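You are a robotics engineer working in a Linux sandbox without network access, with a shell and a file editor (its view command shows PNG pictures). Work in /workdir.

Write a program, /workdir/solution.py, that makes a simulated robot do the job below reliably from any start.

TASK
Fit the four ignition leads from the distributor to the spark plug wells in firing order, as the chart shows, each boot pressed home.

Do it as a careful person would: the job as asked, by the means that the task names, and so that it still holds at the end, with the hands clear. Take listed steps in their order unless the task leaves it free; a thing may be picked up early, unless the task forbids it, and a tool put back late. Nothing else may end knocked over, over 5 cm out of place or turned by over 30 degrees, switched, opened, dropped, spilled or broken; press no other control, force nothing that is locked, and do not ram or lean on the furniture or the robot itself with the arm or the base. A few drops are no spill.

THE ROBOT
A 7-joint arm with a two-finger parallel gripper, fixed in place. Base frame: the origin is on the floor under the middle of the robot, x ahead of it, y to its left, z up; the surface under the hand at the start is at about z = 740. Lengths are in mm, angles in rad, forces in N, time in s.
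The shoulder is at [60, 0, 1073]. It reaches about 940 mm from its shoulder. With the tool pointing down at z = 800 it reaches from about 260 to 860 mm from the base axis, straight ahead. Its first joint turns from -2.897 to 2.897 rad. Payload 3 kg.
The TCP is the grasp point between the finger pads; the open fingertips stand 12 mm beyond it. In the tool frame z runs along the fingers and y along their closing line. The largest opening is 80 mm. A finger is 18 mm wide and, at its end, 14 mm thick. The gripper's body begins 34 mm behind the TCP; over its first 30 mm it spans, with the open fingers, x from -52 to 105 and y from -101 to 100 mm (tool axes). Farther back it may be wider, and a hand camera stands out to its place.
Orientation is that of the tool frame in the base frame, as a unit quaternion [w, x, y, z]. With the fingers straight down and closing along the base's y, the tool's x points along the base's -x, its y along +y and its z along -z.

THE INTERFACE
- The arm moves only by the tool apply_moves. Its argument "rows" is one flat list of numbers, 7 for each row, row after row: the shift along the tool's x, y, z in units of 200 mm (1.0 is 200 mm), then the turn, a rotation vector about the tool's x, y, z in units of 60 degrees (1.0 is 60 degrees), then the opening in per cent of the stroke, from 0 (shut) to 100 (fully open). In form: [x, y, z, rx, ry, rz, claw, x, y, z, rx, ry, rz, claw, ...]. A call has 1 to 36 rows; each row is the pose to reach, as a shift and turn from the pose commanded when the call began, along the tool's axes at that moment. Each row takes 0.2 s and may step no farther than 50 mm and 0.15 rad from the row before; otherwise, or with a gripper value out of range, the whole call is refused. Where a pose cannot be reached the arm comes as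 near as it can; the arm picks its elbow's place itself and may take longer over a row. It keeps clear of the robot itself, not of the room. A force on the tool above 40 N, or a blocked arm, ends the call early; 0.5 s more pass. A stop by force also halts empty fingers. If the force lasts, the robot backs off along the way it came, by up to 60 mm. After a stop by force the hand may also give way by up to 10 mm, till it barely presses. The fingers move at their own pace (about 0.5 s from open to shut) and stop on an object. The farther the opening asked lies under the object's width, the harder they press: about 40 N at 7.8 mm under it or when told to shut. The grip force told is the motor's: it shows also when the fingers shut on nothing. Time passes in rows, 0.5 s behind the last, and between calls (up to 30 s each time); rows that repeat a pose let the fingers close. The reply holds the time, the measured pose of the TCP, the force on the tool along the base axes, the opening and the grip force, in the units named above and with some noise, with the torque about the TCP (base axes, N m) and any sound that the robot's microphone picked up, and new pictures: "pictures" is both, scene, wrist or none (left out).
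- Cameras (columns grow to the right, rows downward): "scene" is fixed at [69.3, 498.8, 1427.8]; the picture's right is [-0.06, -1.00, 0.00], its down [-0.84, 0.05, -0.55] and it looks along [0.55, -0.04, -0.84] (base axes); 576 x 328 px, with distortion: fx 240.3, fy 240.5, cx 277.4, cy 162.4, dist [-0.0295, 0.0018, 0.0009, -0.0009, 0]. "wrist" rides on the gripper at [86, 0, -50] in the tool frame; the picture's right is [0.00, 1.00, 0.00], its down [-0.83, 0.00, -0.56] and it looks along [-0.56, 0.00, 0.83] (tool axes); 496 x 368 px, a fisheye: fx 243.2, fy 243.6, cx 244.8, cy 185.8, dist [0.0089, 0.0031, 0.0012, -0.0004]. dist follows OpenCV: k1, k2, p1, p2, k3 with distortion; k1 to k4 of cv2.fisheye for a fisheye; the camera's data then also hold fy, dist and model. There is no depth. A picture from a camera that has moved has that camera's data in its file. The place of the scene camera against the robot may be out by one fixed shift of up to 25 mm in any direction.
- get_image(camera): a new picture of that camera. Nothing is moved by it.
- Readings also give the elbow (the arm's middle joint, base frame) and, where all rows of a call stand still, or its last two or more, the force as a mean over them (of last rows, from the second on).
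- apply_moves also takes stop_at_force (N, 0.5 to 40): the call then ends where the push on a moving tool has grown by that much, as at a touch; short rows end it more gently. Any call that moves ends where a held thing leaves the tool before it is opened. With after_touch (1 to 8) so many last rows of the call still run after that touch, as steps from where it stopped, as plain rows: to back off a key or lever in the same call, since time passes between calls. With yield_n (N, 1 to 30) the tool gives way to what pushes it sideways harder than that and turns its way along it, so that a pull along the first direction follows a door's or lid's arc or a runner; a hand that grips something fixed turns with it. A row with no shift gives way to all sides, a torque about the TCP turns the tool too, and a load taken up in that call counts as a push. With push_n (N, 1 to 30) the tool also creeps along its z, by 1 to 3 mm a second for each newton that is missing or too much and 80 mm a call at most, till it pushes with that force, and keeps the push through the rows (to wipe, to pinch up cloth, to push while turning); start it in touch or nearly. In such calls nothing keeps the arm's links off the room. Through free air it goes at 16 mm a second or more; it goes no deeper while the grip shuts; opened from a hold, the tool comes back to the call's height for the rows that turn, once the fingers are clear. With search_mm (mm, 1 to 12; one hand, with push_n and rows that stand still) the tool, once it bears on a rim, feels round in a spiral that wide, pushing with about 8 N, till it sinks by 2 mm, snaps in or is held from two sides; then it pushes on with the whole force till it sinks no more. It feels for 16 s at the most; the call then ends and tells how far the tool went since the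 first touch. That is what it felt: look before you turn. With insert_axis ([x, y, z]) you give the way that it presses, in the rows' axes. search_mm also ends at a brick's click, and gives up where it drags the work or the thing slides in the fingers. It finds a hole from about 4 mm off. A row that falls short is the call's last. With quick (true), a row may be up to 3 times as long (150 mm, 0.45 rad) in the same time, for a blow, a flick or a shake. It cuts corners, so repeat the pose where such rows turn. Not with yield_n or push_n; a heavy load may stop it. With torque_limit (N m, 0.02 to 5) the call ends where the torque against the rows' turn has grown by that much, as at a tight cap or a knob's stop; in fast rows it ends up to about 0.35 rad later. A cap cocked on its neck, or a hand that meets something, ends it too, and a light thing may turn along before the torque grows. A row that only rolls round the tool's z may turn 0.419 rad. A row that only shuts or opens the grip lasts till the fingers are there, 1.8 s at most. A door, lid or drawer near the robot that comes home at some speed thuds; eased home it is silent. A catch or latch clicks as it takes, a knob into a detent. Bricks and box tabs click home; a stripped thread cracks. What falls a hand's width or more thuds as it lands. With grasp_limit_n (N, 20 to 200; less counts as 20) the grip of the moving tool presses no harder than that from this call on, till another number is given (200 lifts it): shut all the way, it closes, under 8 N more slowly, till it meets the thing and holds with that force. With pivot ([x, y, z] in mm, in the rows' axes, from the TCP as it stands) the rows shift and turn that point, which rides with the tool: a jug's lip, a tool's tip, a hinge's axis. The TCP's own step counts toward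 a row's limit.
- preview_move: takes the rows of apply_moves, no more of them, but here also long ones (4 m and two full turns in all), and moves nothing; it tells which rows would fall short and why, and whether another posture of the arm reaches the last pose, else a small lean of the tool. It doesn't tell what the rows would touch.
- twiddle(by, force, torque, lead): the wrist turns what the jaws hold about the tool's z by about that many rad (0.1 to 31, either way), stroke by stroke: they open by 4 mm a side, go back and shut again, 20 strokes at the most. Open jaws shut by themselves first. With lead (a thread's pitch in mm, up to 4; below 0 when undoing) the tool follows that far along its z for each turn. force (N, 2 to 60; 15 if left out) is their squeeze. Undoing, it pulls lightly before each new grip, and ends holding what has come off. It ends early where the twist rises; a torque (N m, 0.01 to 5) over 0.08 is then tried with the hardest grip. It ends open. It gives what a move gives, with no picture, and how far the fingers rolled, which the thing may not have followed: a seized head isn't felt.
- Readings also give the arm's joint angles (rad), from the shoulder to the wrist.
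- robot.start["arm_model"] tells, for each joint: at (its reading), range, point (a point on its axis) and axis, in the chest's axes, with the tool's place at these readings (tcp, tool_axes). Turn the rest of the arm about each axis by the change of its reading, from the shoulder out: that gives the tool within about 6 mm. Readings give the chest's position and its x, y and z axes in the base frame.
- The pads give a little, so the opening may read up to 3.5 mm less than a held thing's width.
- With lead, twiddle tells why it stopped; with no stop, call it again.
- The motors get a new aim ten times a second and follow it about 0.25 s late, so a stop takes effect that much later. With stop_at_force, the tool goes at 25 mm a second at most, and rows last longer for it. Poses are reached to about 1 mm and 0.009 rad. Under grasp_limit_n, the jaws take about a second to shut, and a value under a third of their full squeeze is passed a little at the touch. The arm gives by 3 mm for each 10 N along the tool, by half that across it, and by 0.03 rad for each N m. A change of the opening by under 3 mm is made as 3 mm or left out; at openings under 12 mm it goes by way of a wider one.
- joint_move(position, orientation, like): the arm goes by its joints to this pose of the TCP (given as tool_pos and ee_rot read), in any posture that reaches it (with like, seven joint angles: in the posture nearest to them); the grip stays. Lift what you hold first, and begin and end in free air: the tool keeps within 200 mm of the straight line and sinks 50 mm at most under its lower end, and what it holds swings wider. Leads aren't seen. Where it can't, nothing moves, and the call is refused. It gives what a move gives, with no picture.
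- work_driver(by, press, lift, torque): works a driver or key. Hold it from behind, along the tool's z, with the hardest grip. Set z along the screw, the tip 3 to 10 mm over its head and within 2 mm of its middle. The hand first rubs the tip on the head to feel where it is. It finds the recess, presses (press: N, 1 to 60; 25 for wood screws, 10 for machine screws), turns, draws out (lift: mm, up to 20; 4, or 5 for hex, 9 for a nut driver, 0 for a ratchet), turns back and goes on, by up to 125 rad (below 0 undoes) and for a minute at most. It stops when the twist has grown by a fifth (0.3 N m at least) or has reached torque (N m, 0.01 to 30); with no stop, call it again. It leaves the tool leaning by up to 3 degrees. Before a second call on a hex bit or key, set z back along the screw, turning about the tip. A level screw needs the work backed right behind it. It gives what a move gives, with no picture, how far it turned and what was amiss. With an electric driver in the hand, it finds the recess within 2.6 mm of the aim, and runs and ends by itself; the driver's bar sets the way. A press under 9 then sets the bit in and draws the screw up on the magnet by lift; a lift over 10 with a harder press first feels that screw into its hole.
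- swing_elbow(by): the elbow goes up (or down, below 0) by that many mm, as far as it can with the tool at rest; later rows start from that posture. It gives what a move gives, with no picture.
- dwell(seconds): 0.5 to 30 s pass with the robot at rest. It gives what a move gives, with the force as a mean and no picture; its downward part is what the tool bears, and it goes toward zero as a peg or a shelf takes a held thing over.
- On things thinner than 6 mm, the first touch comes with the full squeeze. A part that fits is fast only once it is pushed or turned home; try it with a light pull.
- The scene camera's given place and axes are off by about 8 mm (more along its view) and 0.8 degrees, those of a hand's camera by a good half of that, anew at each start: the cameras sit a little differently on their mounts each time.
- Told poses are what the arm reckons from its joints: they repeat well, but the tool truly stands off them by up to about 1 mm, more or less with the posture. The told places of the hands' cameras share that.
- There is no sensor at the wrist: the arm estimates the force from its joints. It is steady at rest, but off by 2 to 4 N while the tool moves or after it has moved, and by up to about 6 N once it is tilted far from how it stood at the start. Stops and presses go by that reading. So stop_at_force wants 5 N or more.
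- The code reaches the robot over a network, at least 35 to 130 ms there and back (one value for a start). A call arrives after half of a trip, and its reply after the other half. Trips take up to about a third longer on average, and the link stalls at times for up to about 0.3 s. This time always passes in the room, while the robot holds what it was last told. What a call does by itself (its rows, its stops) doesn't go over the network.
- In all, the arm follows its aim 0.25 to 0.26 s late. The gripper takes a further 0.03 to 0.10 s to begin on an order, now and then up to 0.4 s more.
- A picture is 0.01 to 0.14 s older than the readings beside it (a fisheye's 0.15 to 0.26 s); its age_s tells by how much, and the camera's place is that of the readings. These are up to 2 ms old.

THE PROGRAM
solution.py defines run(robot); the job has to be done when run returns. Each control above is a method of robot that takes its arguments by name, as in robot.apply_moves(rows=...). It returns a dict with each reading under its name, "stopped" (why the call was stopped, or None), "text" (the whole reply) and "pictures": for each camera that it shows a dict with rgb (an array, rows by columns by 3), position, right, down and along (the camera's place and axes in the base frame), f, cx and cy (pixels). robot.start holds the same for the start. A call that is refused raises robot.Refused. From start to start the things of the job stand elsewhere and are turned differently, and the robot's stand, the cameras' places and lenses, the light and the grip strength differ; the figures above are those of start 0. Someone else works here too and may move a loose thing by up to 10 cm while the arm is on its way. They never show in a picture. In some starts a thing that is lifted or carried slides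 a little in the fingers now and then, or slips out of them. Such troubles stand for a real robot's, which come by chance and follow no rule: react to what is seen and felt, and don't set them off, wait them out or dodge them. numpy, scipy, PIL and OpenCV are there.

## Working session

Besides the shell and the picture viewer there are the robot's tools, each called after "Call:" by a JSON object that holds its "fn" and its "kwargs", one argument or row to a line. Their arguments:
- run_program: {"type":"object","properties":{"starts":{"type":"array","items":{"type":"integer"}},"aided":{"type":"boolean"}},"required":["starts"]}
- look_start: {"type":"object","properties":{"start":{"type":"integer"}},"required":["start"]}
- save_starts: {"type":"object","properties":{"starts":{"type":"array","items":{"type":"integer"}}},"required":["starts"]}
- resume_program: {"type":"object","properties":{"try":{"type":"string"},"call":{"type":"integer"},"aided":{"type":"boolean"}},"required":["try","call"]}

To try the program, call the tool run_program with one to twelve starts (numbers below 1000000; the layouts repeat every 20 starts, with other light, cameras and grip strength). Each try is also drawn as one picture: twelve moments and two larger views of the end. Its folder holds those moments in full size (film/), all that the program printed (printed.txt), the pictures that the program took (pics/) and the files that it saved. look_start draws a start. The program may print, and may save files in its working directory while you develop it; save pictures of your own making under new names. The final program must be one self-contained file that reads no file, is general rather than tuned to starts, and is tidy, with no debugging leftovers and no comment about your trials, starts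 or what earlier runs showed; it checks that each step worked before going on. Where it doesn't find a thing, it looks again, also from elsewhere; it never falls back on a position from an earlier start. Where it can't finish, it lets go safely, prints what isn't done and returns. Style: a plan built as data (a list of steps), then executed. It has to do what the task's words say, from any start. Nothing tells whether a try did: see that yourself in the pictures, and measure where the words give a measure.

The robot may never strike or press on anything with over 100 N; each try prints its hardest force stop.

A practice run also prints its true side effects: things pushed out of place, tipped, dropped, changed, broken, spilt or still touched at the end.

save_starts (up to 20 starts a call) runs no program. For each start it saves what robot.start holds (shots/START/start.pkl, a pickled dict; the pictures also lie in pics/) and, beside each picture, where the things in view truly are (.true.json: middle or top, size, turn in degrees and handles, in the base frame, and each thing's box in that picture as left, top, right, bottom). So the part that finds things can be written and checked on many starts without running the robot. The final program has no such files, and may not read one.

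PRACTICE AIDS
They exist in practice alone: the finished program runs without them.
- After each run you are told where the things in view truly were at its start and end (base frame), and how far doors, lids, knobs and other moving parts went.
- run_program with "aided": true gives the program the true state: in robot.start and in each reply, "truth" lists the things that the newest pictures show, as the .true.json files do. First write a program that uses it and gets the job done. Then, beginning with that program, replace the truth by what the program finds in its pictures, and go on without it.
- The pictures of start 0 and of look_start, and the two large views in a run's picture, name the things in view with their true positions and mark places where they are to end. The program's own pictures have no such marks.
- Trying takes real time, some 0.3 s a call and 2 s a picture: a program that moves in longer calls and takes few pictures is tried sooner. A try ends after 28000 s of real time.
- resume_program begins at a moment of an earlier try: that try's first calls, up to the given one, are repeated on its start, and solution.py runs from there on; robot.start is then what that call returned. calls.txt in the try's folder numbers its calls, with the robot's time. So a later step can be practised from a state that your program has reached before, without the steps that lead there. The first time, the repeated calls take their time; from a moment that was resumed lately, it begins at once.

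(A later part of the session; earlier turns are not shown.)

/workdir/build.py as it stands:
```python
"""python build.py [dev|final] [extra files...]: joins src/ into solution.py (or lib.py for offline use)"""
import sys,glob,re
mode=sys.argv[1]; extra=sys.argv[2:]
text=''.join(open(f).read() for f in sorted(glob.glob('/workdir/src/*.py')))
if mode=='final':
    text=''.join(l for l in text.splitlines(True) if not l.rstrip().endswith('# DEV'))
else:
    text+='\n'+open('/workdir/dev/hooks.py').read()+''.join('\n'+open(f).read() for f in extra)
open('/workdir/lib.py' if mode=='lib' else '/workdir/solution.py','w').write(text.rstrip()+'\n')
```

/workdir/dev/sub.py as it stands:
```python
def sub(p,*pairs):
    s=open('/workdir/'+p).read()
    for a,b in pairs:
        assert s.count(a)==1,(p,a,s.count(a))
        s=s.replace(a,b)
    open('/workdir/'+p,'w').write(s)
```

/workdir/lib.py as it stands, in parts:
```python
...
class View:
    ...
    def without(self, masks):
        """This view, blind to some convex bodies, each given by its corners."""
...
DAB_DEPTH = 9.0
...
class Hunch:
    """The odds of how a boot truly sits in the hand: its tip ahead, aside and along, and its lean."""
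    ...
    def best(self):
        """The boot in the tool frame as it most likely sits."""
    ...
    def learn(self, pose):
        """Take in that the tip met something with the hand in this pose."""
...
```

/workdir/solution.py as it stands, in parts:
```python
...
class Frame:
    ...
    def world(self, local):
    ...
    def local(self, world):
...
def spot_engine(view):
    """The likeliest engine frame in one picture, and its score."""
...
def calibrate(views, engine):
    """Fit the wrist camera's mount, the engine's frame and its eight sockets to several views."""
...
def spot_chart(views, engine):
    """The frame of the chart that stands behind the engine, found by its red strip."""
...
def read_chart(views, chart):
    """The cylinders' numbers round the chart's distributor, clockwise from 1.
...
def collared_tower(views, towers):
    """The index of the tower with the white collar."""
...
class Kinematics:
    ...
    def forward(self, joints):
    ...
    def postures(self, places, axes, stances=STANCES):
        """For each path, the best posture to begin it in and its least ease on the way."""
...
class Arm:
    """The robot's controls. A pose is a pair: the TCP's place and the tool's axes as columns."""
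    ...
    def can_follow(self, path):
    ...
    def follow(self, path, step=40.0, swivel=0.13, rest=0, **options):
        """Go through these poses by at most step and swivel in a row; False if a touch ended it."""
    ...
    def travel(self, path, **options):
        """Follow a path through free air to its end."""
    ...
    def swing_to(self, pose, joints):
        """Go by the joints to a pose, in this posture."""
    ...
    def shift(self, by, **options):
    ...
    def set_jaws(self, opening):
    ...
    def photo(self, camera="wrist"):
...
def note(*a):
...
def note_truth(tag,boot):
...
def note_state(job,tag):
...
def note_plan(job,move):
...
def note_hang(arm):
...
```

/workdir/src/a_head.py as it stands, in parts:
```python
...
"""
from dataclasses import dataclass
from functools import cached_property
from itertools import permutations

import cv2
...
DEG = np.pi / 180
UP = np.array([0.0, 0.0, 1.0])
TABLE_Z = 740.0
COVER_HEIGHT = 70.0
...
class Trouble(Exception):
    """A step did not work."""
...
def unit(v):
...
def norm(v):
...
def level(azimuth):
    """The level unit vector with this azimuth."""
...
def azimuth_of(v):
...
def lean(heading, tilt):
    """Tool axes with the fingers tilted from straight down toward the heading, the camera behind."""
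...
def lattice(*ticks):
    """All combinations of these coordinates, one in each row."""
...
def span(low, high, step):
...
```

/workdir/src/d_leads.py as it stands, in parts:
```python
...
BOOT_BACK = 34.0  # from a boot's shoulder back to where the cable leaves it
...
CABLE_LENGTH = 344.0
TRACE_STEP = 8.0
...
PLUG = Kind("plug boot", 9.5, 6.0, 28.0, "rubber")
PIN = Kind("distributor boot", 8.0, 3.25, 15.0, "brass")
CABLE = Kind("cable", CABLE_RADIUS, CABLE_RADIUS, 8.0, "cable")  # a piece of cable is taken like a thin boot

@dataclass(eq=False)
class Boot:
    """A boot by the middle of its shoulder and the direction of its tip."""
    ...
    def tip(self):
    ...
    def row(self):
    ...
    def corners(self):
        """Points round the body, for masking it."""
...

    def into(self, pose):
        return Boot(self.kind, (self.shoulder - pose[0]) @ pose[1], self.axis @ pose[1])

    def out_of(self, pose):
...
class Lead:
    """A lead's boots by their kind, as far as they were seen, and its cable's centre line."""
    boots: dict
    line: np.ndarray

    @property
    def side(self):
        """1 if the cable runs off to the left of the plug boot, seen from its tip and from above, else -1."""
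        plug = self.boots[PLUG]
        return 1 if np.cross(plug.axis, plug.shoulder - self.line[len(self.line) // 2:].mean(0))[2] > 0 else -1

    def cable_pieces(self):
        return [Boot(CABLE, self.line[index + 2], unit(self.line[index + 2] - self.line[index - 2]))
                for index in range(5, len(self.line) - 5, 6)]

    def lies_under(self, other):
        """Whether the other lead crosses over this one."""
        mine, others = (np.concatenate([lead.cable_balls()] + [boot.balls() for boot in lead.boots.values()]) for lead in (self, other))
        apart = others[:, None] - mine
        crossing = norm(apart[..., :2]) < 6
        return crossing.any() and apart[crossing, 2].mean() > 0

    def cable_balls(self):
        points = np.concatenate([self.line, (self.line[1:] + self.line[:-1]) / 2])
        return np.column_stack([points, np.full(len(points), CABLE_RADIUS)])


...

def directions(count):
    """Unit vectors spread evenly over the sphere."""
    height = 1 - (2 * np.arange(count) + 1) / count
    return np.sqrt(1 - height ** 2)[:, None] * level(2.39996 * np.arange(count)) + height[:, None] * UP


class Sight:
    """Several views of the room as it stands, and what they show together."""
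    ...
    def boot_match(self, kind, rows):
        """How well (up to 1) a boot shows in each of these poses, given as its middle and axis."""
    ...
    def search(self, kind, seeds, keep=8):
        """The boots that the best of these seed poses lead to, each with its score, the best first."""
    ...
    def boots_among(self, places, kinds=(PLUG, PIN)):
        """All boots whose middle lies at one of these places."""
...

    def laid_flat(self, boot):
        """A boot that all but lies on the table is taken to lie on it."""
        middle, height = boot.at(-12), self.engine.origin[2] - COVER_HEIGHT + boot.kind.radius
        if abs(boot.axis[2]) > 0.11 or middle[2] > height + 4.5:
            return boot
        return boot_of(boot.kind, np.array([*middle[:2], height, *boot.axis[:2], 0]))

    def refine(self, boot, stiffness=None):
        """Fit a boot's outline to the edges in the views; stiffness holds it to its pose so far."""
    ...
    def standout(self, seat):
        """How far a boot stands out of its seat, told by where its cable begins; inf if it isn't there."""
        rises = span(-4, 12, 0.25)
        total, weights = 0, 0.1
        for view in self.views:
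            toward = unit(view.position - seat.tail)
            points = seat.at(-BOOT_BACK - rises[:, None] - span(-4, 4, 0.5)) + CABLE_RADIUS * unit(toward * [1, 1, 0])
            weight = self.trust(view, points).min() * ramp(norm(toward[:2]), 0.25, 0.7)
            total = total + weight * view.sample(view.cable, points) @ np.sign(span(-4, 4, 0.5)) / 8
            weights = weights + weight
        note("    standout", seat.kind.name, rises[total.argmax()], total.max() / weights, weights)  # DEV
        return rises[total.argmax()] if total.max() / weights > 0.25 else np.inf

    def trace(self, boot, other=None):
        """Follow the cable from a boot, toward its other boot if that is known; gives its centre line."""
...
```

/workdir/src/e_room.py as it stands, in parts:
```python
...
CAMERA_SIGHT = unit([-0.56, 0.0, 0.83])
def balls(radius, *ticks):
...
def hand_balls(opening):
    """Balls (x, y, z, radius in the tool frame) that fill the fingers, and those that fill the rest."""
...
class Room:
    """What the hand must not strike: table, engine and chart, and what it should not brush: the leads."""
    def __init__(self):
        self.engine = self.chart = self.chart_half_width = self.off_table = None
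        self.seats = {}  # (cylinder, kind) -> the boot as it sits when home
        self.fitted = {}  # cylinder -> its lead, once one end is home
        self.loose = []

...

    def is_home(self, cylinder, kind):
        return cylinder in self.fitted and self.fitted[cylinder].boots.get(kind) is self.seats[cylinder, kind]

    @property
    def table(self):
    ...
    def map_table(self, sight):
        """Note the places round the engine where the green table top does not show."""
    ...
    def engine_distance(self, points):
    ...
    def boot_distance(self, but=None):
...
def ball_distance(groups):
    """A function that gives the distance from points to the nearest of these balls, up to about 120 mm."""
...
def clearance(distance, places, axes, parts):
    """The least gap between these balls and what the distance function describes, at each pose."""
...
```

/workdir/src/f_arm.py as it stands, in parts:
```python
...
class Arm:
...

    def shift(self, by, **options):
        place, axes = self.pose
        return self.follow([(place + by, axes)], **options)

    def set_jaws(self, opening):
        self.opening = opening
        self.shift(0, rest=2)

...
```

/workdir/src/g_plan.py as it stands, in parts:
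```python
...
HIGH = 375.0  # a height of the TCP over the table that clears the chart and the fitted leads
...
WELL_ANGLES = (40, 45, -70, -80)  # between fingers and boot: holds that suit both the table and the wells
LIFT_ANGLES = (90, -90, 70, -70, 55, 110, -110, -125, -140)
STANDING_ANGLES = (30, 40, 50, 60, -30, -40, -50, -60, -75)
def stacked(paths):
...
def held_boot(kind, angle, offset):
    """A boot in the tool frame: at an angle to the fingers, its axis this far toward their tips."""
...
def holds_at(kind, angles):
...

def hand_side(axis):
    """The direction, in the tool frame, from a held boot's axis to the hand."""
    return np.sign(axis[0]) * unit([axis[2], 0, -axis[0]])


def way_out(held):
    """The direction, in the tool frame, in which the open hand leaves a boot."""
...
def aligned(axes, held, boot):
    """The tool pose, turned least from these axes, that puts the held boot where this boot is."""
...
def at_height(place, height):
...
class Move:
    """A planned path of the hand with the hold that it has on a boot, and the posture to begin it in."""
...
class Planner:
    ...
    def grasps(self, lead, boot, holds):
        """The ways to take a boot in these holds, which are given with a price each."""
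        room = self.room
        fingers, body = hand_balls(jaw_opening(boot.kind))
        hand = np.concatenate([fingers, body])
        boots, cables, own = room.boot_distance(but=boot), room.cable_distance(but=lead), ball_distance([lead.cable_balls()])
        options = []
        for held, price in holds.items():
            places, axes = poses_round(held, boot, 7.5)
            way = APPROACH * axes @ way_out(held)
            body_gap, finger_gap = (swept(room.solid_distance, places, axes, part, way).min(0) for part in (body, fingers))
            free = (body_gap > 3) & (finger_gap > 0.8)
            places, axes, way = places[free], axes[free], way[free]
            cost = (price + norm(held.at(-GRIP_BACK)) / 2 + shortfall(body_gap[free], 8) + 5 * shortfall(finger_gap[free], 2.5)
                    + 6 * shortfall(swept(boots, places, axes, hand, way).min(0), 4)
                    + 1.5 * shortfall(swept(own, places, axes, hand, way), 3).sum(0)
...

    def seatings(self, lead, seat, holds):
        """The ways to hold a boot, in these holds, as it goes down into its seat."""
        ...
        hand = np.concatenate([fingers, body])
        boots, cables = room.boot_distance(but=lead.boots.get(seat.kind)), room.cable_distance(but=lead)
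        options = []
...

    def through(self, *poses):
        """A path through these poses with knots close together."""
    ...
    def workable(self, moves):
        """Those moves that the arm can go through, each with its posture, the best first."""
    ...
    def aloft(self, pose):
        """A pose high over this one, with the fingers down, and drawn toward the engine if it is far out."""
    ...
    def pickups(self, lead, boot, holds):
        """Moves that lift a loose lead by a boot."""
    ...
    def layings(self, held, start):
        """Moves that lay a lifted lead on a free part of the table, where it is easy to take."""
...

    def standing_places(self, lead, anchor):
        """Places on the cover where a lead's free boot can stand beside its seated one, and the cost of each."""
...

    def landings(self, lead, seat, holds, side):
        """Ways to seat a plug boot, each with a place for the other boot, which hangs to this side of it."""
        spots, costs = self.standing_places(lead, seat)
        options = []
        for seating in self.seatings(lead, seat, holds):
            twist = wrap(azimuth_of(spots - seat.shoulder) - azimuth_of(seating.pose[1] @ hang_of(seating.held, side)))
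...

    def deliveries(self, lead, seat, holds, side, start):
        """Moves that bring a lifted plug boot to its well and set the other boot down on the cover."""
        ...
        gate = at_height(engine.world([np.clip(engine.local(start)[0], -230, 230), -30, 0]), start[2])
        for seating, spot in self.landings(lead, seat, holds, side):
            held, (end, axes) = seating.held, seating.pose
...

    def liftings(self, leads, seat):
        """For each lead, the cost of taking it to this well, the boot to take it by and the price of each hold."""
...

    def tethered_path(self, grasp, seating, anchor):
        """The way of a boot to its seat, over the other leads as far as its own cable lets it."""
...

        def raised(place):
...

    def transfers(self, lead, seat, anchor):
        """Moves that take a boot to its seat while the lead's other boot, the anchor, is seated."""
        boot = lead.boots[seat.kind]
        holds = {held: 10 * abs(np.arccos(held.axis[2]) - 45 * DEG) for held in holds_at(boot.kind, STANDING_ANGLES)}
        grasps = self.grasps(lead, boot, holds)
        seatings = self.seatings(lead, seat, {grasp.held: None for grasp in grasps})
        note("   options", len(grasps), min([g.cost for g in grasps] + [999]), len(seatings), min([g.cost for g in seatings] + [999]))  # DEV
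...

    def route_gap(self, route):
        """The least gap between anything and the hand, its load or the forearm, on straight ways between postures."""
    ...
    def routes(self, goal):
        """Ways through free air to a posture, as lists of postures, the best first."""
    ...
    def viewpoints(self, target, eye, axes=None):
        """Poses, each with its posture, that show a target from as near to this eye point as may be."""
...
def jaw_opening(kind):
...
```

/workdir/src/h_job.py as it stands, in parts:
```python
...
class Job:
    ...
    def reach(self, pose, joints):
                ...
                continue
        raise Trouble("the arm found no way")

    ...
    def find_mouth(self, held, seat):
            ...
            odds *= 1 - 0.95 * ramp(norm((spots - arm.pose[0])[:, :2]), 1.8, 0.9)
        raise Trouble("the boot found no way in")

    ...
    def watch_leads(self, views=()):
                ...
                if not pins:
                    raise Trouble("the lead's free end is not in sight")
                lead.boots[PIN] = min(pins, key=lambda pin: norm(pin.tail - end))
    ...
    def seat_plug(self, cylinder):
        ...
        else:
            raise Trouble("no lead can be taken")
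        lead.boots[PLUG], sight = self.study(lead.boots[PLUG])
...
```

```bash
cd /workdir && python - <<'E'
import sys; sys.path.insert(0,'dev')
from sub import sub
s=open('src/g_plan.py').read()
a=s.index('    def liftings(self, leads, seat):'); b=s.index('    def tethered_path(self')
s=s[:a]+'''    def well_holds(self, seat, side):
        """The holds in which a plug boot can go into this well, each with its price."""
        moves = self.deliveries(seat, holds_at(PLUG, WELL_ANGLES), side, self.room.engine.world([0, -30, HIGH - COVER_HEIGHT]))
        return {move.held: move.cost - moves[0].cost + 8 * (move.held.axis[0] < 0) for move in reversed(moves)}

    def liftings(self, lead, well_holds):
        """Moves that lift a loose lead, the best first: in a hold for the well or, at a price, in any other."""
        moves = self.pickups(lead, lead.boots[PLUG], well_holds) if PLUG in lead.boots else []
        for boot in [*lead.boots.values(), *lead.cable_pieces()]:
            price = {PLUG: 35, PIN: 50, CABLE: 80}[boot.kind]
            if all(move.cost > price + 10 for move in moves):
                moves += self.pickups(lead, boot, {held: price + 5 * abs(held.axis[2]) for held in holds_at(boot.kind, LIFT_ANGLES)})
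        return sorted(moves, key=lambda move: move.cost)

'''+s[b:]
open('src/g_plan.py','w').write(s)
sub('src/g_plan.py',
('def seatings(self, lead, seat, holds):','def seatings(self, seat, holds, lead=None, boot=None):'),
('room.boot_distance(but=lead.boots.get(seat.kind))','room.boot_distance(but=boot)'),
('def standing_places(self, lead, anchor):','def standing_places(self, anchor, lead=None):'),
('def landings(self, lead, seat, holds, side):','def landings(self, seat, holds, side):'),
('self.standing_places(lead, seat)','self.standing_places(seat)'),
('self.seatings(lead, seat, holds):','self.seatings(seat, holds):'),
('def deliveries(self, lead, seat, holds, side, start):','def deliveries(self, seat, holds, side, start):'),
('self.landings(lead, seat, holds, side)','self.landings(seat, holds, side)'),
('''    def transfers(self, lead, seat, anchor):
        """Moves that take a boot to its seat while the lead's other boot, the anchor, is seated."""
        boot = lead.boots[seat.kind]
''','''    def transfers(self, lead, boot, seat, anchor):
        """Moves that take a boot to its seat while the lead's other boot, the anchor, is seated."""
'''),
('self.seatings(lead, seat, {grasp.held: None for grasp in grasps})','self.seatings(seat, {grasp.held: None for grasp in grasps}, lead, boot)'),
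('''    def route_gap(self, route):''','''    def parkings(self, lead, boot, anchor):
        """Moves that take the cable behind a free boot that is hard to get at, and stand that boot on the cover."""
        spots, costs = self.standing_places(anchor, lead)
        moves = []
        for steps in (1, 4, 7):
            first, last = lead.line[-5 - steps], lead.line[-1 - steps]
            goal = spots[costs.argmin()] + (boot.kind.tip_length + BOOT_BACK + steps * TRACE_STEP - 4) * UP
            moves += self.transfers(lead, Boot(CABLE, last, unit(last - first)), Boot(CABLE, goal, -UP), anchor)
        return sorted(moves, key=lambda move: move.cost)

    def pressings(self, lead, boot, seat):
        """Moves that take a boot that stands in its seat's mouth and press it down."""
        grasps = sorted(self.grasps(lead, boot, standing_holds(boot.kind)), key=lambda grasp: grasp.cost)[:60]
        return self.workable([Move(grasp.held, [grasp.ready, grasp.pose, aligned(grasp.pose[1], grasp.held, seat)], grasp.cost)
                              for grasp in grasps])

    def route_gap(self, route):'''),
('''        holds = {held: 10 * abs(np.arccos(held.axis[2]) - 45 * DEG) for held in holds_at(boot.kind, STANDING_ANGLES)}
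''','''        holds = standing_holds(boot.kind)
'''),
('''def hand_side(axis):''','''def standing_holds(kind):
    """The holds for a boot that stands, each with its price."""
    return {held: 10 * abs(np.arccos(held.axis[2]) - 45 * DEG) for held in holds_at(kind, STANDING_ANGLES)}


def hand_side(axis):'''))
E
cat > src/h_eyes.py <<'E'


# ---------------------------------------------------------------- looking

# Each sight is a target and the place to see it from, in the engine frame.
TABLE_SIGHTS = (((-380, 30, -60), (-380, -90, 220)), ((-330, 30, -60), (-170, -40, 230)), ((0, -20, 0), (0, -130, 330)),
                ((330, 30, -60), (170, -40, 230)), ((380, 30, -60), (380, -90, 220)))
ENGINE_SIGHTS = (((20, 40, 70), (190, -110, 250)), ((0, 50, 70), (0, -130, 330)),
                 ((-20, 40, 70), (-190, -110, 250)), ((0, 70, 70), (0, 70, 380)))
MEASURING_SIGHTS = ((-70, -10, 220), (-90, 20, 230), (0, -40, 190), (60, 0, 210), (90, 20, 230), (130, -25, 200))  # heading, tilt, range
HOME_WITHIN = 2.5


class Scout:
    """Takes the wrist camera round and keeps what is known of the room up to date."""

    def __init__(self, hand):
        self.hand, self.arm, self.room, self.planner = hand, hand.arm, hand.room, hand.planner
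        self.engine_views = []

    def look(self, target, eye, axes=None):
        """A view of a target from near this eye point, in a list; none if there is no such place."""
        for pose, joints in self.planner.viewpoints(target, eye + 25 * self.hand.variation(3), axes):
            self.hand.reach(pose, joints)
            return [self.arm.photo()]
        return []

    def look_round(self, sights):
        sights = self.room.engine.world(sights)
        backward = norm(sights[-1, 1] - self.arm.pose[0]) < norm(sights[0, 1] - self.arm.pose[0])
        return [view for sight in sights[::-1 if backward else 1] for view in self.look(*sight)]

    def look_closely(self, target):
        toward = azimuth_of(self.arm.kinematics.shoulder - target)
        return [view for side in (-1.1, 1.1) for view in self.look(target, target + 130 * level(toward + side) + 150 * UP)]

    def engine_guesses(self):
        """Places where the engine may stand: in both cameras' pictures, then as the hand's camera goes round."""
        arm, kinematics = self.arm, self.arm.kinematics
        yield from sorted((spot_engine(arm.photo(camera)) for camera in ("wrist", "scene")), key=lambda found: -found[1])
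        for bearing in span(-90, 90, 45) * DEG + 0.2 * self.hand.variation(1):
            place = at_height(kinematics.shoulder + 420 * level(bearing), TABLE_Z + HIGH + 30)
            arm.travel(self.planner.through(arm.pose, (place, lean(bearing, -0.2))))
            yield spot_engine(arm.photo())

    def find_engine(self):
        for guess, score in self.engine_guesses():
            if score > 0.3:
                self.room.place(guess)
                for view in self.look_round([((0, 40, 0), (0, -20, 350))]):
                    engine, score = spot_engine(view)
                    note("engine", score)  # DEV
                    if score > 0.65:
                        return self.room.place(engine)
        raise Trouble("the engine is not in sight")

    def measure_engine(self):
        room, views = self.room, []
        target = room.engine.world([0, 40, 10])
        for heading, tilt, distance in MEASURING_SIGHTS:
            axes = lean(room.engine.azimuth + heading * DEG, tilt * DEG)
            views += self.look(target, target - distance * axes @ CAMERA_SIGHT, axes)
        views += self.look_round([((0, 140, 0), (0, -30, 300))])
        self.arm.mount, engine, room.sockets = calibrate(views, room.engine)
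        room.place(engine, spot_chart(views, engine))
        self.engine_views = views

    def read_wiring(self):
        room, chart = self.room, self.room.chart
        views = self.engine_views
        views += self.look(chart.world([0, 30, 60]), chart.world([0, -230, 270]), lean(chart.azimuth, 15 * DEG))
        wells, towers = room.sockets[:4], room.sockets[4:]
        first = collared_tower(views, towers)
        for number, cylinder in enumerate(read_chart(views, chart)):
            room.seats[number, PLUG] = Boot(PLUG, wells[cylinder - 1], -UP)
            room.seats[number, PIN] = Boot(PIN, towers[(first + number) % 4], -UP)

    def sight_of_free_boots(self, views, seated):
        return Sight([view.without([boot.corners() for boot in seated]) for view in views], self.room.engine)

    def places_on_engine(self):
        places = self.room.engine.world(lattice(span(-300, 300, 6), span(-180, 240, 6), span(-62, 82, 6)))
        return places[self.room.engine_distance(places) > 4]

    def survey_table(self):
        """Find the loose leads: on the table or, if one is missing there, on the engine. Gives the views."""
        room = self.room
        seated = [seat for key, seat in room.seats.items() if room.is_home(*key)]
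        views = self.look_round(TABLE_SIGHTS)
        room.map_table(Sight(views, room.engine))
        places = room.engine.world(lattice(span(-680, 680, 5), span(-330, 330, 5), [-60]))
        places = places[room.engine_distance(places) > 0]
        room.loose = self.sight_of_free_boots(views, seated).leads_among(places)
        if len(room.leads) < 4:
            views += self.look_round(ENGINE_SIGHTS)
            room.loose = self.sight_of_free_boots(views, seated).leads_among(np.concatenate([places, self.places_on_engine()]))
        note("  loose", ["".join(kind.name[0] for kind in lead.boots) + str(lead.side) for lead in room.loose]); note_state(self, "loose")  # DEV
        if not room.loose:
            raise Trouble("no loose lead is in sight")
        return views

    def study(self, lead, target, views):
        """Look closely at a place on a loose lead, and bring the lead's shape up to date."""
        sight = Sight(views + self.look_closely(target), self.room.engine)
        for kind, boot in lead.boots.items():
            boot, score = sight.search(kind, boot.row[None])[0]
            if score < 0.4:
                raise Trouble("the lead is no longer where it was")
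            lead.boots[kind] = sight.laid_flat(sight.refine(boot))
            if kind is PLUG: note_truth("study", lead.boots[kind])  # DEV
        lead.line = sight.trace(*lead.boots.values())

    def watch_leads(self):
        """Look over the engine: see how deep each boot sits in its seat, and find those that are in none."""
        room = self.room
        keys = [(number, kind) for number in room.fitted for kind in (PLUG, PIN)]
        views = self.look_round(ENGINE_SIGHTS)
        for number, kind in keys:
            if not room.is_home(number, kind):
                views += self.look_closely(room.fitted[number].boots[kind].tail)
        sight = Sight(views, room.engine)
        rises = {key: sight.standout(room.seats[key]) for key in keys if room.is_entered(*key)}
        entered = {key: room.seats[key] if rise < HOME_WITHIN else room.seats[key].raised(rise)
                   for key, rise in rises.items() if np.isfinite(rise)}
        for number, lead in list(room.fitted.items()):
            boots = [entered[key] for key in entered if key[0] == number]
            if len(boots) == 1:
                boots.append(self.free_end(self.sight_of_free_boots(views, entered.values()), boots[0]))
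            if boots:
                lead.boots, lead.line = {boot.kind: boot for boot in boots}, sight.trace(*boots)
            else:
                room.loose.append(room.fitted.pop(number))
        note_state(self, "watch")  # DEV

    def free_end(self, sight, anchor):
        """The boot at the other end of the cable from this seated one."""
        room, end = self.room, sight.trace(anchor)[-1]
        known = ball_distance([boot.balls() for lead in room.loose for boot in lead.boots.values()])
        places = self.places_on_engine()
        places = places[known(places) > 0]
        for reach in (130, CABLE_LENGTH):
            boots = sight.boots_among(places[norm(places - anchor.tail) < reach], [other_kind(anchor.kind)])
            if boots:
                boot = min(boots, key=lambda found: norm(found.tail - end))
                note("  free", room.engine.local(boot.tip), boot.axis @ room.engine.axes, "gap", norm(boot.tail - end), len(boots)); note_truth("free", boot)  # DEV
                return boot
        raise Trouble("the lead's free end is not in sight")
E
cat > src/h_hand.py <<'E'


# ---------------------------------------------------------------- handling

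class Hand:
    """Carries out planned moves, and feels boots into their seats."""

    def __init__(self, arm, room):
        self.arm, self.room, self.planner = arm, room, Planner(arm, room)
        self.held = held_boot(PLUG, np.pi / 2, 0)  # the boot last taken, in the tool frame
        self.random = np.random.default_rng(0)
        self.repeating = False

    def variation(self, count):
        """Random numbers by which a repeated attempt differs from the first."""
        return self.random.normal(size=count) * self.repeating

    def reach(self, pose, joints):
        """Go through free air to a pose, in this posture."""
        arm = self.arm
        for skip in range(4):
            route = [arm.joints] + self.planner.routes(joints)[skip]
            stops = np.concatenate([np.linspace(a, b, 2 + int(np.abs((b - a) * [1, 1, 1, 1, 0.7, 1, 0.35]).max() / 1.2))[1:]
                                    for a, b in zip(route, route[1:])])
            poses = list(zip(*arm.kinematics.forward(stops)[:2]))[:-1] + [pose]
            with suppress(arm.robot.Refused):
                for stop, posture in zip(poses, stops):
                    arm.swing_to(stop, posture)
                return
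            note("   refused", posture)  # DEV
        raise Trouble("the arm found no way")

    def begin(self, moves):
        """Go to the start of the best of these moves that the arm can go through, and give that move."""
        costs = np.array([move.cost for move in moves]) + 4 * self.variation(len(moves))
        for index in np.argsort(costs)[:6]:
            note_plan(self, moves[index])  # DEV
            self.reach(moves[index].path[0], moves[index].joints)
            if self.arm.can_follow(moves[index].path):
                return moves[index]
        raise Trouble("the arm has no way to do it")

    def take(self, moves):
        """Begin one of these moves and close the fingers on its boot; gives that move."""
        arm = self.arm
        arm.opening = jaw_opening(PLUG)
        arm.shift(0)
        move = self.begin(moves)
        ready, grasp = move.path[:2]
        boot = move.held.out_of(grasp)
        sight = Sight([arm.photo()], self.room.engine)
        note("   ready", sight.boot_match(boot.kind, boot.row[None]))  # DEV
        if boot.kind is not CABLE and sight.boot_match(boot.kind, boot.row[None])[0] < 0.2:
            raise Trouble(f"the {boot.kind.name} is no longer where it was")
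        arm.opening = jaw_opening(boot.kind)
        arm.travel([(grasp[0] + 0.3 * (ready[0] - grasp[0]), grasp[1])], step=12)
        arm.follow([grasp], step=4, stop_at_force=10)
        arm.photo()  # DEV
        if norm(arm.pose[0] - grasp[0]) > 5:
            raise Trouble("something is in the fingers' way")
        arm.set_jaws(0)
        if not boot.kind.radius - 1 < arm.width < 2 * boot.kind.radius + 1.5:
            arm.set_jaws(jaw_opening(boot.kind))
            raise Trouble(f"the fingers did not close on the {boot.kind.name} alone")
        self.held = boot.into(arm.pose)
        self.held.shoulder[1], self.held.axis = 0, unit(self.held.axis * [1, 0, 1])
        return move

    def carry(self, path):
        self.arm.travel(path, step=20, swivel=0.1, rest=2)
        if not self.arm.holding:
            raise Trouble("the lead slipped out of the fingers")

    def find_mouth(self, seat):
        """Dab the boot's tip where the seat's mouth most likely is, and learn from each touch, till it sinks in."""
        arm, hunch, axes = self.arm, Hunch(self.held, seat), self.arm.pose[1]
        arm.photo(); note_truth("held", self.held.out_of(arm.pose))  # DEV
        for _ in range(22):
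            home, axes = aligned(axes, self.held, seat)
            rim = home + seat.kind.tip_length * UP
            rise = max(seat.shoulder[2] + 3.5 - self.held.out_of(arm.pose).tip[2], 0)
            free = arm.follow([(arm.pose[0] + rise * UP, arm.pose[1]), (rim + 3.5 * UP, axes), (rim - DAB_DEPTH * UP, axes)],
                              step=2, swivel=0.04, stop_at_force=10)
            note("  try", (hunch.held.out_of(arm.pose).tip - seat.shoulder) @ np.array([np.cross(axes[:, 1], UP), axes[:, 1], UP]).T)  # DEV
            if not arm.holding:
                raise Trouble("the lead slipped out of the fingers")
            if not free:
                hunch.learn(arm.pose)
            if free or self.held.out_of(arm.pose).tip[2] < seat.shoulder[2] - 6:
                return
            self.held = hunch.best()
        raise Trouble("the boot found no way in")

    def press_home(self, seat, hold):
        """Press an entered boot down; True if it snaps. One that jams is let loose to right itself and taken anew."""
        arm, snaps = self.arm, self.arm.snaps
        for force in (26, 30, 33, 33):
            place, axes = arm.pose
            way = place - span(0, self.held.out_of(arm.pose).shoulder[2] - seat.shoulder[2] + 12, 1)[:, None] * UP
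            room = clearance(self.room.solid_distance, way, axes[None], hand_balls(0)[1])
            arm.follow([(way[max(np.sum(room > -9) - 1, 0)], axes)], step=2, stop_at_force=force)
            left = self.held.out_of(arm.pose).shoulder[2] - seat.shoulder[2]
            note("  press", self.held.out_of(arm.pose).shoulder - seat.shoulder, arm.snaps - snaps, arm.force)  # DEV
            if arm.snaps > snaps or not arm.holding:
                break
            if force > 26 or left < -2:
                arm.set_jaws(2 * seat.kind.radius + 5)
                arm.follow([aligned(axes, hold, seat.raised(np.clip(left, 4, seat.kind.tip_length)))], step=3, swivel=0.05, stop_at_force=10)
                arm.set_jaws(0)
                self.held = hold
        return arm.snaps > snaps

    def let_go(self):
        """Open the fingers and draw them off the boot."""
        arm = self.arm
        arm.set_jaws(max(arm.opening, 2 * self.held.kind.radius + 8))
        place, axes = arm.pose
        hand = np.concatenate(hand_balls(arm.opening))
        for length, way in product((75, 40), unit([axes @ way_out(self.held), -axes[:, 2], UP - axes[:, 2], UP])):
            end = place + length * way
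            if clearance(self.room.solid_distance, end[None], axes[None], hand)[0] > 5 and arm.can_follow([(end, axes)]):
                return arm.travel([(end, axes)], step=15, rest=1)

    def lay_down(self):
        """Lift the held lead clear and lay it on a free part of the table."""
        arm, planner = self.arm, self.planner
        place, axes = arm.pose
        self.carry(planner.through(arm.pose, (at_height(place, max(place[2], self.room.table + 200)), axes), planner.aloft(arm.pose)))
        move = self.begin(planner.layings(self.held, place))
        self.carry(move.path[:-1])
        arm.follow(move.path[-1:], step=4, stop_at_force=8)
        self.let_go()

    def put_back(self, move):
        """Take the held boot back along a move to where it was picked up."""
        place, axes = self.arm.pose
        passed = 2 + np.argmin([norm(pose[0] - place) for pose in move.path[2:-1]])
        self.carry([(place + 15 * UP, axes)] + move.path[passed:1:-1])
        self.arm.follow([move.path[1]], step=4, stop_at_force=8)
E
cat > src/i_job.py <<'E'


# ---------------------------------------------------------------- the job

ATTEMPTS = 7


class Job:
    def __init__(self, robot):
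        self.arm, self.room = Arm(robot), Room()
        self.hand = Hand(self.arm, self.room)
        self.scout, self.planner = Scout(self.hand), self.hand.planner
        self.put_down = None  # how to be rid of what is held, should its step fail

    def fetch(self, seat):
        """Lift a loose lead by its plug boot in a hold for this well; one that lies badly is laid out first."""
        room, hand, planner = self.room, self.hand, self.planner
        holds = cache(partial(planner.well_holds, seat))
        self.put_down = hand.lay_down
        for _ in range(3):
            views = self.scout.survey_table()
            choices = [(lead, move) for lead in room.loose for move in planner.liftings(lead, holds(lead.side))[:1]]
            note("  choices", [(round(move.cost), round(room.burial(lead))) for lead, move in choices])  # DEV
            if not choices:
                raise Trouble("no lead can be taken")
            lead, move = min(choices, key=lambda choice: choice[1].cost + room.burial(choice[0]))
            self.scout.study(lead, move.path[1][0], views)
            move = hand.take(planner.liftings(lead, holds(lead.side)))
            room.loose.remove(lead)
            hand.carry(move.path[2:])
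            if move.held in holds(lead.side):
                return lead
            self.arm.photo("scene"); note_hang(self.arm)  # DEV
            hand.lay_down()
        raise Trouble("no lead comes to lie well")

    def bring_lead(self, number):
        """Put a loose lead's plug boot into its well, with the other boot standing on the cover beside it."""
        hand, seat = self.hand, self.room.seats[number, PLUG]
        side = self.fetch(seat).side
        move = hand.begin(self.planner.deliveries(seat, [hand.held], side, self.arm.pose[0]))
        top = sum(place[2] > move.path[0][0][2] - 1 for place, _ in move.path)
        hand.carry(move.path[:top])
        self.arm.photo(); note_hang(self.arm); note("  landing", self.room.engine.local(move.landing))  # DEV
        hand.carry(move.path[top:-1])
        hand.find_mouth(seat)
        pin = Boot(PIN, move.landing + PIN.tip_length * UP, -UP)
        self.room.fitted[number] = Lead({PIN: pin}, None)
        self.finish(number, PLUG, move)

    def move_free_end(self, number, kind):
        """Take the free boot of a lead whose other boot is seated, and put it into its seat."""
        hand, planner, lead, seat = self.hand, self.planner, self.room.fitted[number], self.room.seats[number, kind]
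        boot, anchor = lead.boots[kind], lead.boots[other_kind(kind)]
        moves = planner.transfers(lead, boot, seat, anchor)
        if not moves or moves[0].cost > 150:
            moves = planner.parkings(lead, boot, anchor) or moves
        move = hand.take(moves)
        self.put_down = partial(hand.put_back, move)
        hand.carry(move.path[2:-1])
        self.arm.photo("scene")  # DEV
        if move.held.kind is CABLE:
            hand.carry(move.path[-1:])
            return hand.let_go()
        hand.find_mouth(seat)
        self.finish(number, kind, move)

    def finish(self, number, kind, move):
        """Press the held boot, which has entered its seat, home and let it go."""
        lead, seat = self.room.fitted[number], self.room.seats[number, kind]
        self.put_down = None
        lead.boots[kind], lead.line = seat.raised(HOME_WITHIN), arch(seat, lead.boots[other_kind(kind)])
        if self.hand.press_home(seat, move.held):
            lead.boots[kind] = seat
        self.hand.let_go()

    def seat_boot(self, number, kind):
        """See to it that one boot of the lead with this place in the firing order is home."""
        room = self.room
        if number in room.fitted:
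            self.scout.watch_leads()
        if number not in room.fitted:
            self.bring_lead(number)
        elif not room.is_entered(number, kind):
            self.move_free_end(number, kind)
        elif not room.is_home(number, kind):
            lead = room.fitted[number]
            self.finish(number, kind, self.hand.take(self.planner.pressings(lead, lead.boots[kind], room.seats[number, kind])))
        if not room.is_home(number, kind):
            raise Trouble("the boot is not home yet")

    def check_boots(self):
        self.scout.watch_leads()
        for key in self.room.seats:
            if not self.room.is_home(*key):
                self.seat_boot(*key)
                raise Trouble("a boot had come loose")

    def stand_clear(self):
        kinematics = self.arm.kinematics
        bearing = azimuth_of(self.room.engine.origin - kinematics.shoulder)
        pose = at_height(kinematics.shoulder + 380 * level(bearing), self.room.table + HIGH + 60), lean(bearing, 0)
        self.hand.reach(pose, kinematics.postures(*stacked([[pose]]))[0][0])

    def recover(self):
        """Put down what is held and get the fingers clear."""
        with suppress(Trouble, self.arm.robot.Refused):
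            if self.arm.holding and self.put_down:
                self.put_down()
        with suppress(Trouble, self.arm.robot.Refused):
            if self.room.seats:
                self.hand.let_go()

    def attempt(self, step):
        """Carry out a step, again and a little differently where it goes wrong; True if it worked."""
        for count in range(ATTEMPTS):
            self.hand.repeating = count > 0
            TAG[0] = step.goal; note("STEP", step.goal, count, self.arm.reading["t"])  # DEV
            try:
                step.action(*step.arguments)
                return True
            except (Trouble, self.arm.robot.Refused) as trouble:
                print(f"{step.goal}: {trouble}")
                note("  TROUBLE", trouble); self.arm.photo(); self.arm.photo("scene")  # DEV
                self.recover()
        return False


@dataclass
class Step:
    goal: str
    action: Callable
    arguments: tuple = ()


def make_plan(job):
    plan = [Step("find the engine", job.scout.find_engine),
            Step("measure the wells and towers", job.scout.measure_engine),
            Step("read the chart", job.scout.read_wiring)]
    for number, ordinal in enumerate(("first", "second", "third", "fourth")):
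        plan += [Step(f"seat the {ordinal} lead's {kind.name}", job.seat_boot, (number, kind)) for kind in (PLUG, PIN)]
    return plan + [Step("check all boots", job.check_boots), Step("stand clear", job.stand_clear)]


def run(robot):
    job = Job(robot)
    plan = make_plan(job)
    for index, step in enumerate(plan):
        if not job.attempt(step):
            print("Not done:", "; ".join(left.goal for left in plan[index:]))
            return
    print("All four leads are fitted.")
E
rm src/h_job.py; git mv 2>/dev/null; mv src/h_hand.py src/h1_hand.py; mv src/h_eyes.py src/h2_scout.py
python - <<'E'
import sys; sys.path.insert(0,'/workdir/dev')
from sub import sub
sub('src/a_head.py',('''from dataclasses import dataclass
from functools import cached_property
from itertools import permutations
''','''from collections.abc import Callable
from contextlib import suppress
from dataclasses import dataclass
from functools import cache, cached_property, partial
from itertools import permutations, product
'''))
sub('src/d_leads.py',('''@dataclass(eq=False)
class Boot:''','''def other_kind(kind):
    return PIN if kind is PLUG else PLUG


@dataclass(eq=False)
class Boot:'''),
('''    def into(self, pose):''','''    def raised(self, height):
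        return Boot(self.kind, self.shoulder + height * UP, self.axis)

    def into(self, pose):'''),
('''"""A lead's boots by their kind, as far as they were seen, and its cable's centre line."""''','''"""A lead's boots by their kind, as far as they were seen, and its cable's centre line from the first of them."""'''),
('''        plug = self.boots[PLUG]
''','''        plug = self.boots.get(PLUG) or self.boots[PIN]
'''),
('''def directions(count):''','''def arch(first, second):
    """The likely line of the cable between two boots that stand upright."""
    angles, chord = span(0, 180, 4)[:, None] * DEG, second.tail - first.tail
    height = np.sqrt(max(CABLE_LENGTH ** 2 - 1.2 * norm(chord) ** 2, 0)) / 2.15
    return first.tail + chord * (1 - np.cos(angles)) / 2 + height * np.sin(angles) * UP


def directions(count):'''),
('''    def laid_flat(self, boot):''','''    def leads_among(self, places):
        """All leads that have a boot at one of these places."""
        boots, leads = sorted(self.boots_among(places), key=lambda boot: boot.kind is PIN), []
        while boots:
            first = boots.pop(0)
            lead = Lead({first.kind: first}, self.trace(first))
            for mate in [boot for boot in boots if boot.kind is not first.kind and norm(boot.tail - lead.line[-1]) < 30][:1]:
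                lead.boots[mate.kind] = mate
                boots.remove(mate)
            leads.append(lead)
        return leads

    def laid_flat(self, boot):'''),
('rises = span(-4, 12, 0.25)','rises = span(-4, seat.kind.tip_length - 2, 0.25)'))
sub('src/e_room.py',('''        self.engine = self.chart = self.chart_half_width = self.off_table = None
        self.seats = {}  # (cylinder, kind) -> the boot as it sits when home
        self.fitted = {}  # cylinder -> its lead, once one end is home
''','''        self.engine = self.sockets = self.chart = self.chart_half_width = self.off_table = None
        self.seats = {}  # (a lead's number in the firing order, kind) -> the boot as it sits when home
        self.fitted = {}  # number -> the lead, once one of its boots is in its seat
'''),
('''    def is_home(self, cylinder, kind):
        return cylinder in self.fitted and self.fitted[cylinder].boots.get(kind) is self.seats[cylinder, kind]
''','''    def is_home(self, number, kind):
        return number in self.fitted and self.fitted[number].boots[kind] is self.seats[number, kind]

    def is_entered(self, number, kind):
        offset = self.fitted[number].boots[kind].tip - self.seats[number, kind].shoulder
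        return norm(offset[:2]) < 3 and offset[2] < -1.5

    def burial(self, lead):
        """How much a loose lead lies under others; below 0 for one that lies on the engine."""
        under = sum(lead.lies_under(other) for other in self.loose if other is not lead)
        return 60 * under - max(lead.line[:, 2].max() - self.table - 15, 0)
'''))
E
python build.py lib && python -c "import lib" && python build.py dev && wc -l solution.py
```

```text
1952 solution.py
```

```bash
cd /workdir && python - <<'E'
import sys; sys.path.insert(0,'/workdir/dev')
from sub import sub
sub('src/h1_hand.py',('''            way = place - span(0, self.held.out_of(arm.pose).shoulder[2] - seat.shoulder[2] + 12, 1)[:, None] * UP
            room = clearance(self.room.solid_distance, way, axes[None], hand_balls(0)[1])
            arm.follow([(way[max(np.sum(room > -9) - 1, 0)], axes)], step=2, stop_at_force=force)
''','''            way = np.linspace(place, place + UP * (seat.shoulder - self.held.out_of(arm.pose).shoulder), 20)
            free = clearance(self.room.solid_distance, way, axes[None], hand_balls(0)[1]) > 1.5
            arm.follow([(way[-1] - 12 * UP if free.all() else way[free.argmin()], axes)], step=2, stop_at_force=force)
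'''),("if force > 26 or left < -2:","if force > 26 or left < -2 or not free.all():"),
('''        arm.opening = jaw_opening(PLUG)
        arm.shift(0)
''','''        arm.set_jaws(jaw_opening(PLUG))
'''))
sub('src/h2_scout.py',('''            self.hand.reach(pose, joints)
''','''            self.hand.reach(pose, joints)
            if self.arm.opening < 80:
                self.arm.set_jaws(80)
'''))
sub('src/f_arm.py',('''    def shift(self, by, **options):
        place, axes = self.pose
        return self.follow([(place + by, axes)], **options)

''',''),("self.shift(0, rest=2)","self.follow([self.pose], rest=2)"))
sub('src/i_job.py',('''        elif not room.is_entered(number, kind):
            self.move_free_end(number, kind)
        elif not room.is_home(number, kind):
            lead = room.fitted[number]
            self.finish(number, kind, self.hand.take(self.planner.pressings(lead, lead.boots[kind], room.seats[number, kind])))
''','''        else:
            self.press_again(number)
            if not room.is_entered(number, kind):
                self.move_free_end(number, kind)
'''),('''    def finish(self''','''    def press_again(self, number):
        """Press those boots of a lead that stand in their seats but are not home."""
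        room, lead = self.room, self.room.fitted[number]
        for kind, boot in lead.boots.items():
            if room.is_entered(number, kind) and not room.is_home(number, kind):
                self.finish(number, kind, self.hand.take(self.planner.pressings(lead, boot, room.seats[number, kind])))

    def finish(self'''))
E
python build.py lib; python build.py dev
```

```text
(no output)
```

Call:
{"fn": "run_program", "kwargs": {
  "starts": [0,8,2,5],
  "aided": true
}}

```text
start 0: the program ran to its end; ended at 1280 s after 747 calls; force stops 0; side effects: none; picture: runs/013_start0/film.png
truly, at the start (base frame, mm): ignition lead middle [193.0, 645.0, 744.0]; spark plug boot middle [80.0, 620.0, 749.0], turned -66.0 degrees; distributor boot middle [105.0, 581.0, 748.0], turned -67.0 degrees; ignition lead middle [165.0, 548.0, 744.0]; spark plug boot middle [55.0, 512.0, 749.0], turned -60.0 degrees; distributor boot middle [83.0, 475.0, 748.0], turned -60.0 degrees; ignition lead middle [439.0, 231.0, 789.0]; spark plug boot middle [376.0, 167.0, 750.0], turned -38.0 degrees; distributor boot middle [416.0, 143.0, 748.0], turned -38.0 degrees; ignition lead middle [591.0, 43.0, 744.0]; spark plug boot middle [476.0, 47.0, 749.0], turned -81.0 degrees; distributor boot middle [490.0, 3.0, 748.0], turned -81.0 degrees
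truly, at the end (base frame, mm): ignition lead middle [380.0, 420.0, 933.0]; spark plug boot middle [321.0, 393.0, 813.0], turned -28.0 degrees; distributor boot middle [462.0, 448.0, 846.0], turned 115.0 degrees; ignition lead middle [435.0, 366.0, 926.0]; spark plug boot middle [437.0, 277.0, 813.0], turned 88.0 degrees; distributor boot middle [433.0, 476.0, 847.0], turned 178.0 degrees; ignition lead middle [353.0, 406.0, 898.0]; spark plug boot middle [263.0, 451.0, 813.0], turned 116.0 degrees; distributor boot middle [433.0, 419.0, 846.0], turned -119.0 degrees; ignition lead middle [388.0, 382.0, 935.0]; spark plug boot middle [379.0, 335.0, 813.0], turned -14.0 degrees; distributor boot middle [405.0, 448.0, 846.0], turned 143.0 degrees; firing order chart middle [516.0, 662.0, 873.0], turned -43.0 degrees
seat the first lead's distributor boot: the distributor boot is no longer where it was
seat the first lead's distributor boot: the boot is not home yet
seat the first lead's distributor boot: the fingers did not close on the cable alone
seat the first lead's distributor boot: the distributor boot is no longer where it was
seat the first lead's distributor boot: the distributor boot is no longer where it was
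seat the fourth lead's plug boot: the boot is not home yet
check all boots: the lead's free end is not in sight
check all boots: the lead's free end is not in sight
check all boots: the lead's free end is not in sight
check all boots: the lead's free end is not in sight
check all boots: the lead's free end is not in sight
check all boots: the lead's free end is not in sight
check all boots: the lead's free end is not in sight
Not done: check all boots; stand clear

start 8: the program ran to its end; ended at 899 s after 536 calls; force stops 0; side effects: none; picture: runs/013_start8/film.png
truly, at the start (base frame, mm): ignition lead middle [114.0, 622.0, 744.0]; spark plug boot middle [18.0, 558.0, 749.0], turned -45.0 degrees; distributor boot middle [55.0, 530.0, 748.0], turned -45.0 degrees; ignition lead middle [194.0, 525.0, 744.0]; spark plug boot middle [92.0, 472.0, 749.0], turned -51.0 degrees; distributor boot middle [126.0, 440.0, 748.0], turned -51.0 degrees; ignition lead middle [671.0, 233.0, 744.0]; spark plug boot middle [555.0, 233.0, 749.0], turned -78.0 degrees; distributor boot middle [571.0, 189.0, 748.0], turned -78.0 degrees; ignition lead middle [658.0, 48.0, 744.0]; spark plug boot middle [546.0, 21.0, 749.0], turned -65.0 degrees; distributor boot middle [572.0, -18.0, 748.0], turned -65.0 degrees; firing order chart middle [515.0, 658.0, 873.0], turned -55.0 degrees
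truly, at the end (base frame, mm): ignition lead middle [438.0, 366.0, 926.0]; spark plug boot middle [437.0, 277.0, 813.0], turned 93.0 degrees; distributor boot middle [433.0, 476.0, 846.0], turned 178.0 degrees; ignition lead middle [381.0, 428.0, 933.0]; spark plug boot middle [321.0, 393.0, 813.0], turned -64.0 degrees; distributor boot middle [461.0, 448.0, 847.0], turned 63.0 degrees; ignition lead middle [340.0, 455.0, 915.0]; spark plug boot middle [263.0, 451.0, 813.0], turned -23.0 degrees; distributor boot middle [433.0, 420.0, 846.0], turned 34.0 degrees; ignition lead middle [389.0, 381.0, 934.0]; spark plug boot middle [379.0, 335.0, 813.0], turned -22.0 degrees; distributor boot middle [405.0, 448.0, 846.0], turned 137.0 degrees
seat the first lead's plug boot: the arm found no way
seat the third lead's plug boot: the boot is not home yet
seat the third lead's plug boot: the boot is not home yet
All four leads are fitted.

start 2: the program ran to its end; ended at 1450 s after 879 calls; force stops 0; side effects: none; picture: runs/013_start2/film.png
truly, at the start (base frame, mm): ignition lead middle [600.0, 418.0, 744.0]; spark plug boot middle [489.0, 448.0, 749.0], turned -94.0 degrees; distributor boot middle [492.0, 402.0, 748.0], turned -94.0 degrees; ignition lead middle [686.0, 359.0, 744.0]; spark plug boot middle [579.0, 317.0, 749.0], turned -57.0 degrees; distributor boot middle [609.0, 282.0, 748.0], turned -57.0 degrees; ignition lead middle [505.0, -177.0, 751.0]; spark plug boot middle [402.0, -131.0, 749.0], turned -72.0 degrees; distributor boot middle [423.0, -172.0, 748.0], turned -72.0 degrees; ignition lead middle [576.0, -319.0, 744.0]; spark plug boot middle [461.0, -322.0, 749.0], turned -77.0 degrees; distributor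 boot middle [477.0, -365.0, 748.0], turned -77.0 degrees
truly, at the end (base frame, mm): ignition lead middle [593.0, 7.0, 935.0]; spark plug boot middle [555.0, -31.0, 813.0], turned -81.0 degrees; distributor boot middle [653.0, 30.0, 846.0], turned 87.0 degrees; ignition lead middle [614.0, 27.0, 854.0]; spark plug boot middle [555.0, 133.0, 813.0], turned -178.0 degrees; distributor boot middle [653.0, -10.0, 846.0], turned 104.0 degrees; ignition lead middle [430.0, -426.0, 749.0]; spark plug boot middle [454.0, -317.0, 749.0], turned -150.0 degrees; distributor boot middle [416.0, -342.0, 748.0], turned -148.0 degrees; ignition lead middle [616.0, -42.0, 927.0]; spark plug boot middle [555.0, -113.0, 813.0], turned 44.0 degrees; distributor boot middle [693.0, 30.0, 846.0], turned 45.0 degrees
seat the first lead's plug boot: the arm found no way
seat the first lead's distributor boot: the boot is not home yet
seat the first lead's distributor boot: the boot is not home yet
seat the second lead's plug boot: the arm found no way
seat the second lead's plug boot: the arm found no way
seat the fourth lead's plug boot: the arm found no way
seat the fourth lead's plug boot: the arm found no way
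seat the fourth lead's plug boot: the arm found no way
seat the fourth lead's plug boot: the arm found no way
seat the fourth lead's plug boot: the arm found no way
seat the fourth lead's plug boot: the arm found no way
seat the fourth lead's plug boot: the arm found no way
Not done: seat the fourth lead's plug boot; seat the fourth lead's distributor boot; check all boots; stand clear

start 5: the program ran to its end; ended at 1025 s after 639 calls; force stops 15, the hardest at 66 N; side effects: ht lead d is still touched; picture: runs/013_start5/film.png
truly, at the start (base frame, mm): ignition lead middle [129.0, 776.0, 744.0]; spark plug boot middle [23.0, 731.0, 749.0], turned -56.0 degrees; distributor boot middle [54.0, 697.0, 748.0], turned -56.0 degrees; ignition lead middle [140.0, 658.0, 744.0]; spark plug boot middle [34.0, 611.0, 749.0], turned -55.0 degrees; distributor boot middle [66.0, 578.0, 748.0], turned -55.0 degrees; ignition lead middle [480.0, 318.0, 744.0]; spark plug boot middle [415.0, 220.0, 749.0], turned -13.0 degrees; distributor boot middle [461.0, 217.0, 748.0], turned -13.0 degrees; ignition lead middle [657.0, 338.0, 744.0]; spark plug boot middle [559.0, 278.0, 749.0], turned -48.0 degrees; distributor boot middle [595.0, 249.0, 748.0], turned -48.0 degrees
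truly, at the end (base frame, mm): ignition lead middle [417.0, 440.0, 847.0]; spark plug boot middle [402.0, 383.0, 813.0], turned 79.0 degrees; distributor boot middle [398.0, 551.0, 832.0], turned 74.0 degrees; ignition lead middle [316.0, 578.0, 898.0]; spark plug boot middle [228.0, 557.0, 813.0], turned -20.0 degrees; distributor boot middle [398.0, 526.0, 846.0], turned 20.0 degrees; ignition lead middle [335.0, 514.0, 923.0]; spark plug boot middle [286.0, 499.0, 813.0], turned 8.0 degrees; distributor boot middle [354.0, 505.0, 820.0], turned 17.0 degrees; ignition lead middle [379.0, 529.0, 951.0]; spark plug boot middle [344.0, 442.0, 815.0], turned -16.0 degrees; distributor boot middle [436.0, 575.0, 908.0], turned 165.0 degrees; firing order chart middle [585.0, 686.0, 873.0], turned -39.0 degrees
seat the third lead's distributor boot: the boot is not home yet
seat the fourth lead's plug boot: the boot is not home yet
seat the fourth lead's distributor boot: something is in the fingers' way
seat the fourth lead's distributor boot: the boot is not home yet
seat the fourth lead's distributor boot: the arm was stopped: stopped in row 5: the force on the tool passed its limit at 48 N (the readings are from after the stop); the commanded pose is now the measured one
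seat the fourth lead's distributor boot: the arm was stopped: the force on the tool passed its limit at 56 N (the readings are from after the stop); the commanded pose is now the measured one
seat the fourth lead's distributor boot: the arm was stopped: the force on the tool passed its limit at 55 N (the readings are from after the stop); the commanded pose is now the measured one
seat the fourth lead's distributor boot: the arm was stopped: the force on the tool passed its limit at 52 N (the readings are from after the stop); the commanded pose is now the measured one
seat the fourth lead's distributor boot: the arm was stopped: the force on the tool passed its limit at 66 N (the readings are from after the stop); the commanded pose is now the measured one
Not done: seat the fourth lead's distributor boot; check all boots; stand clear
```

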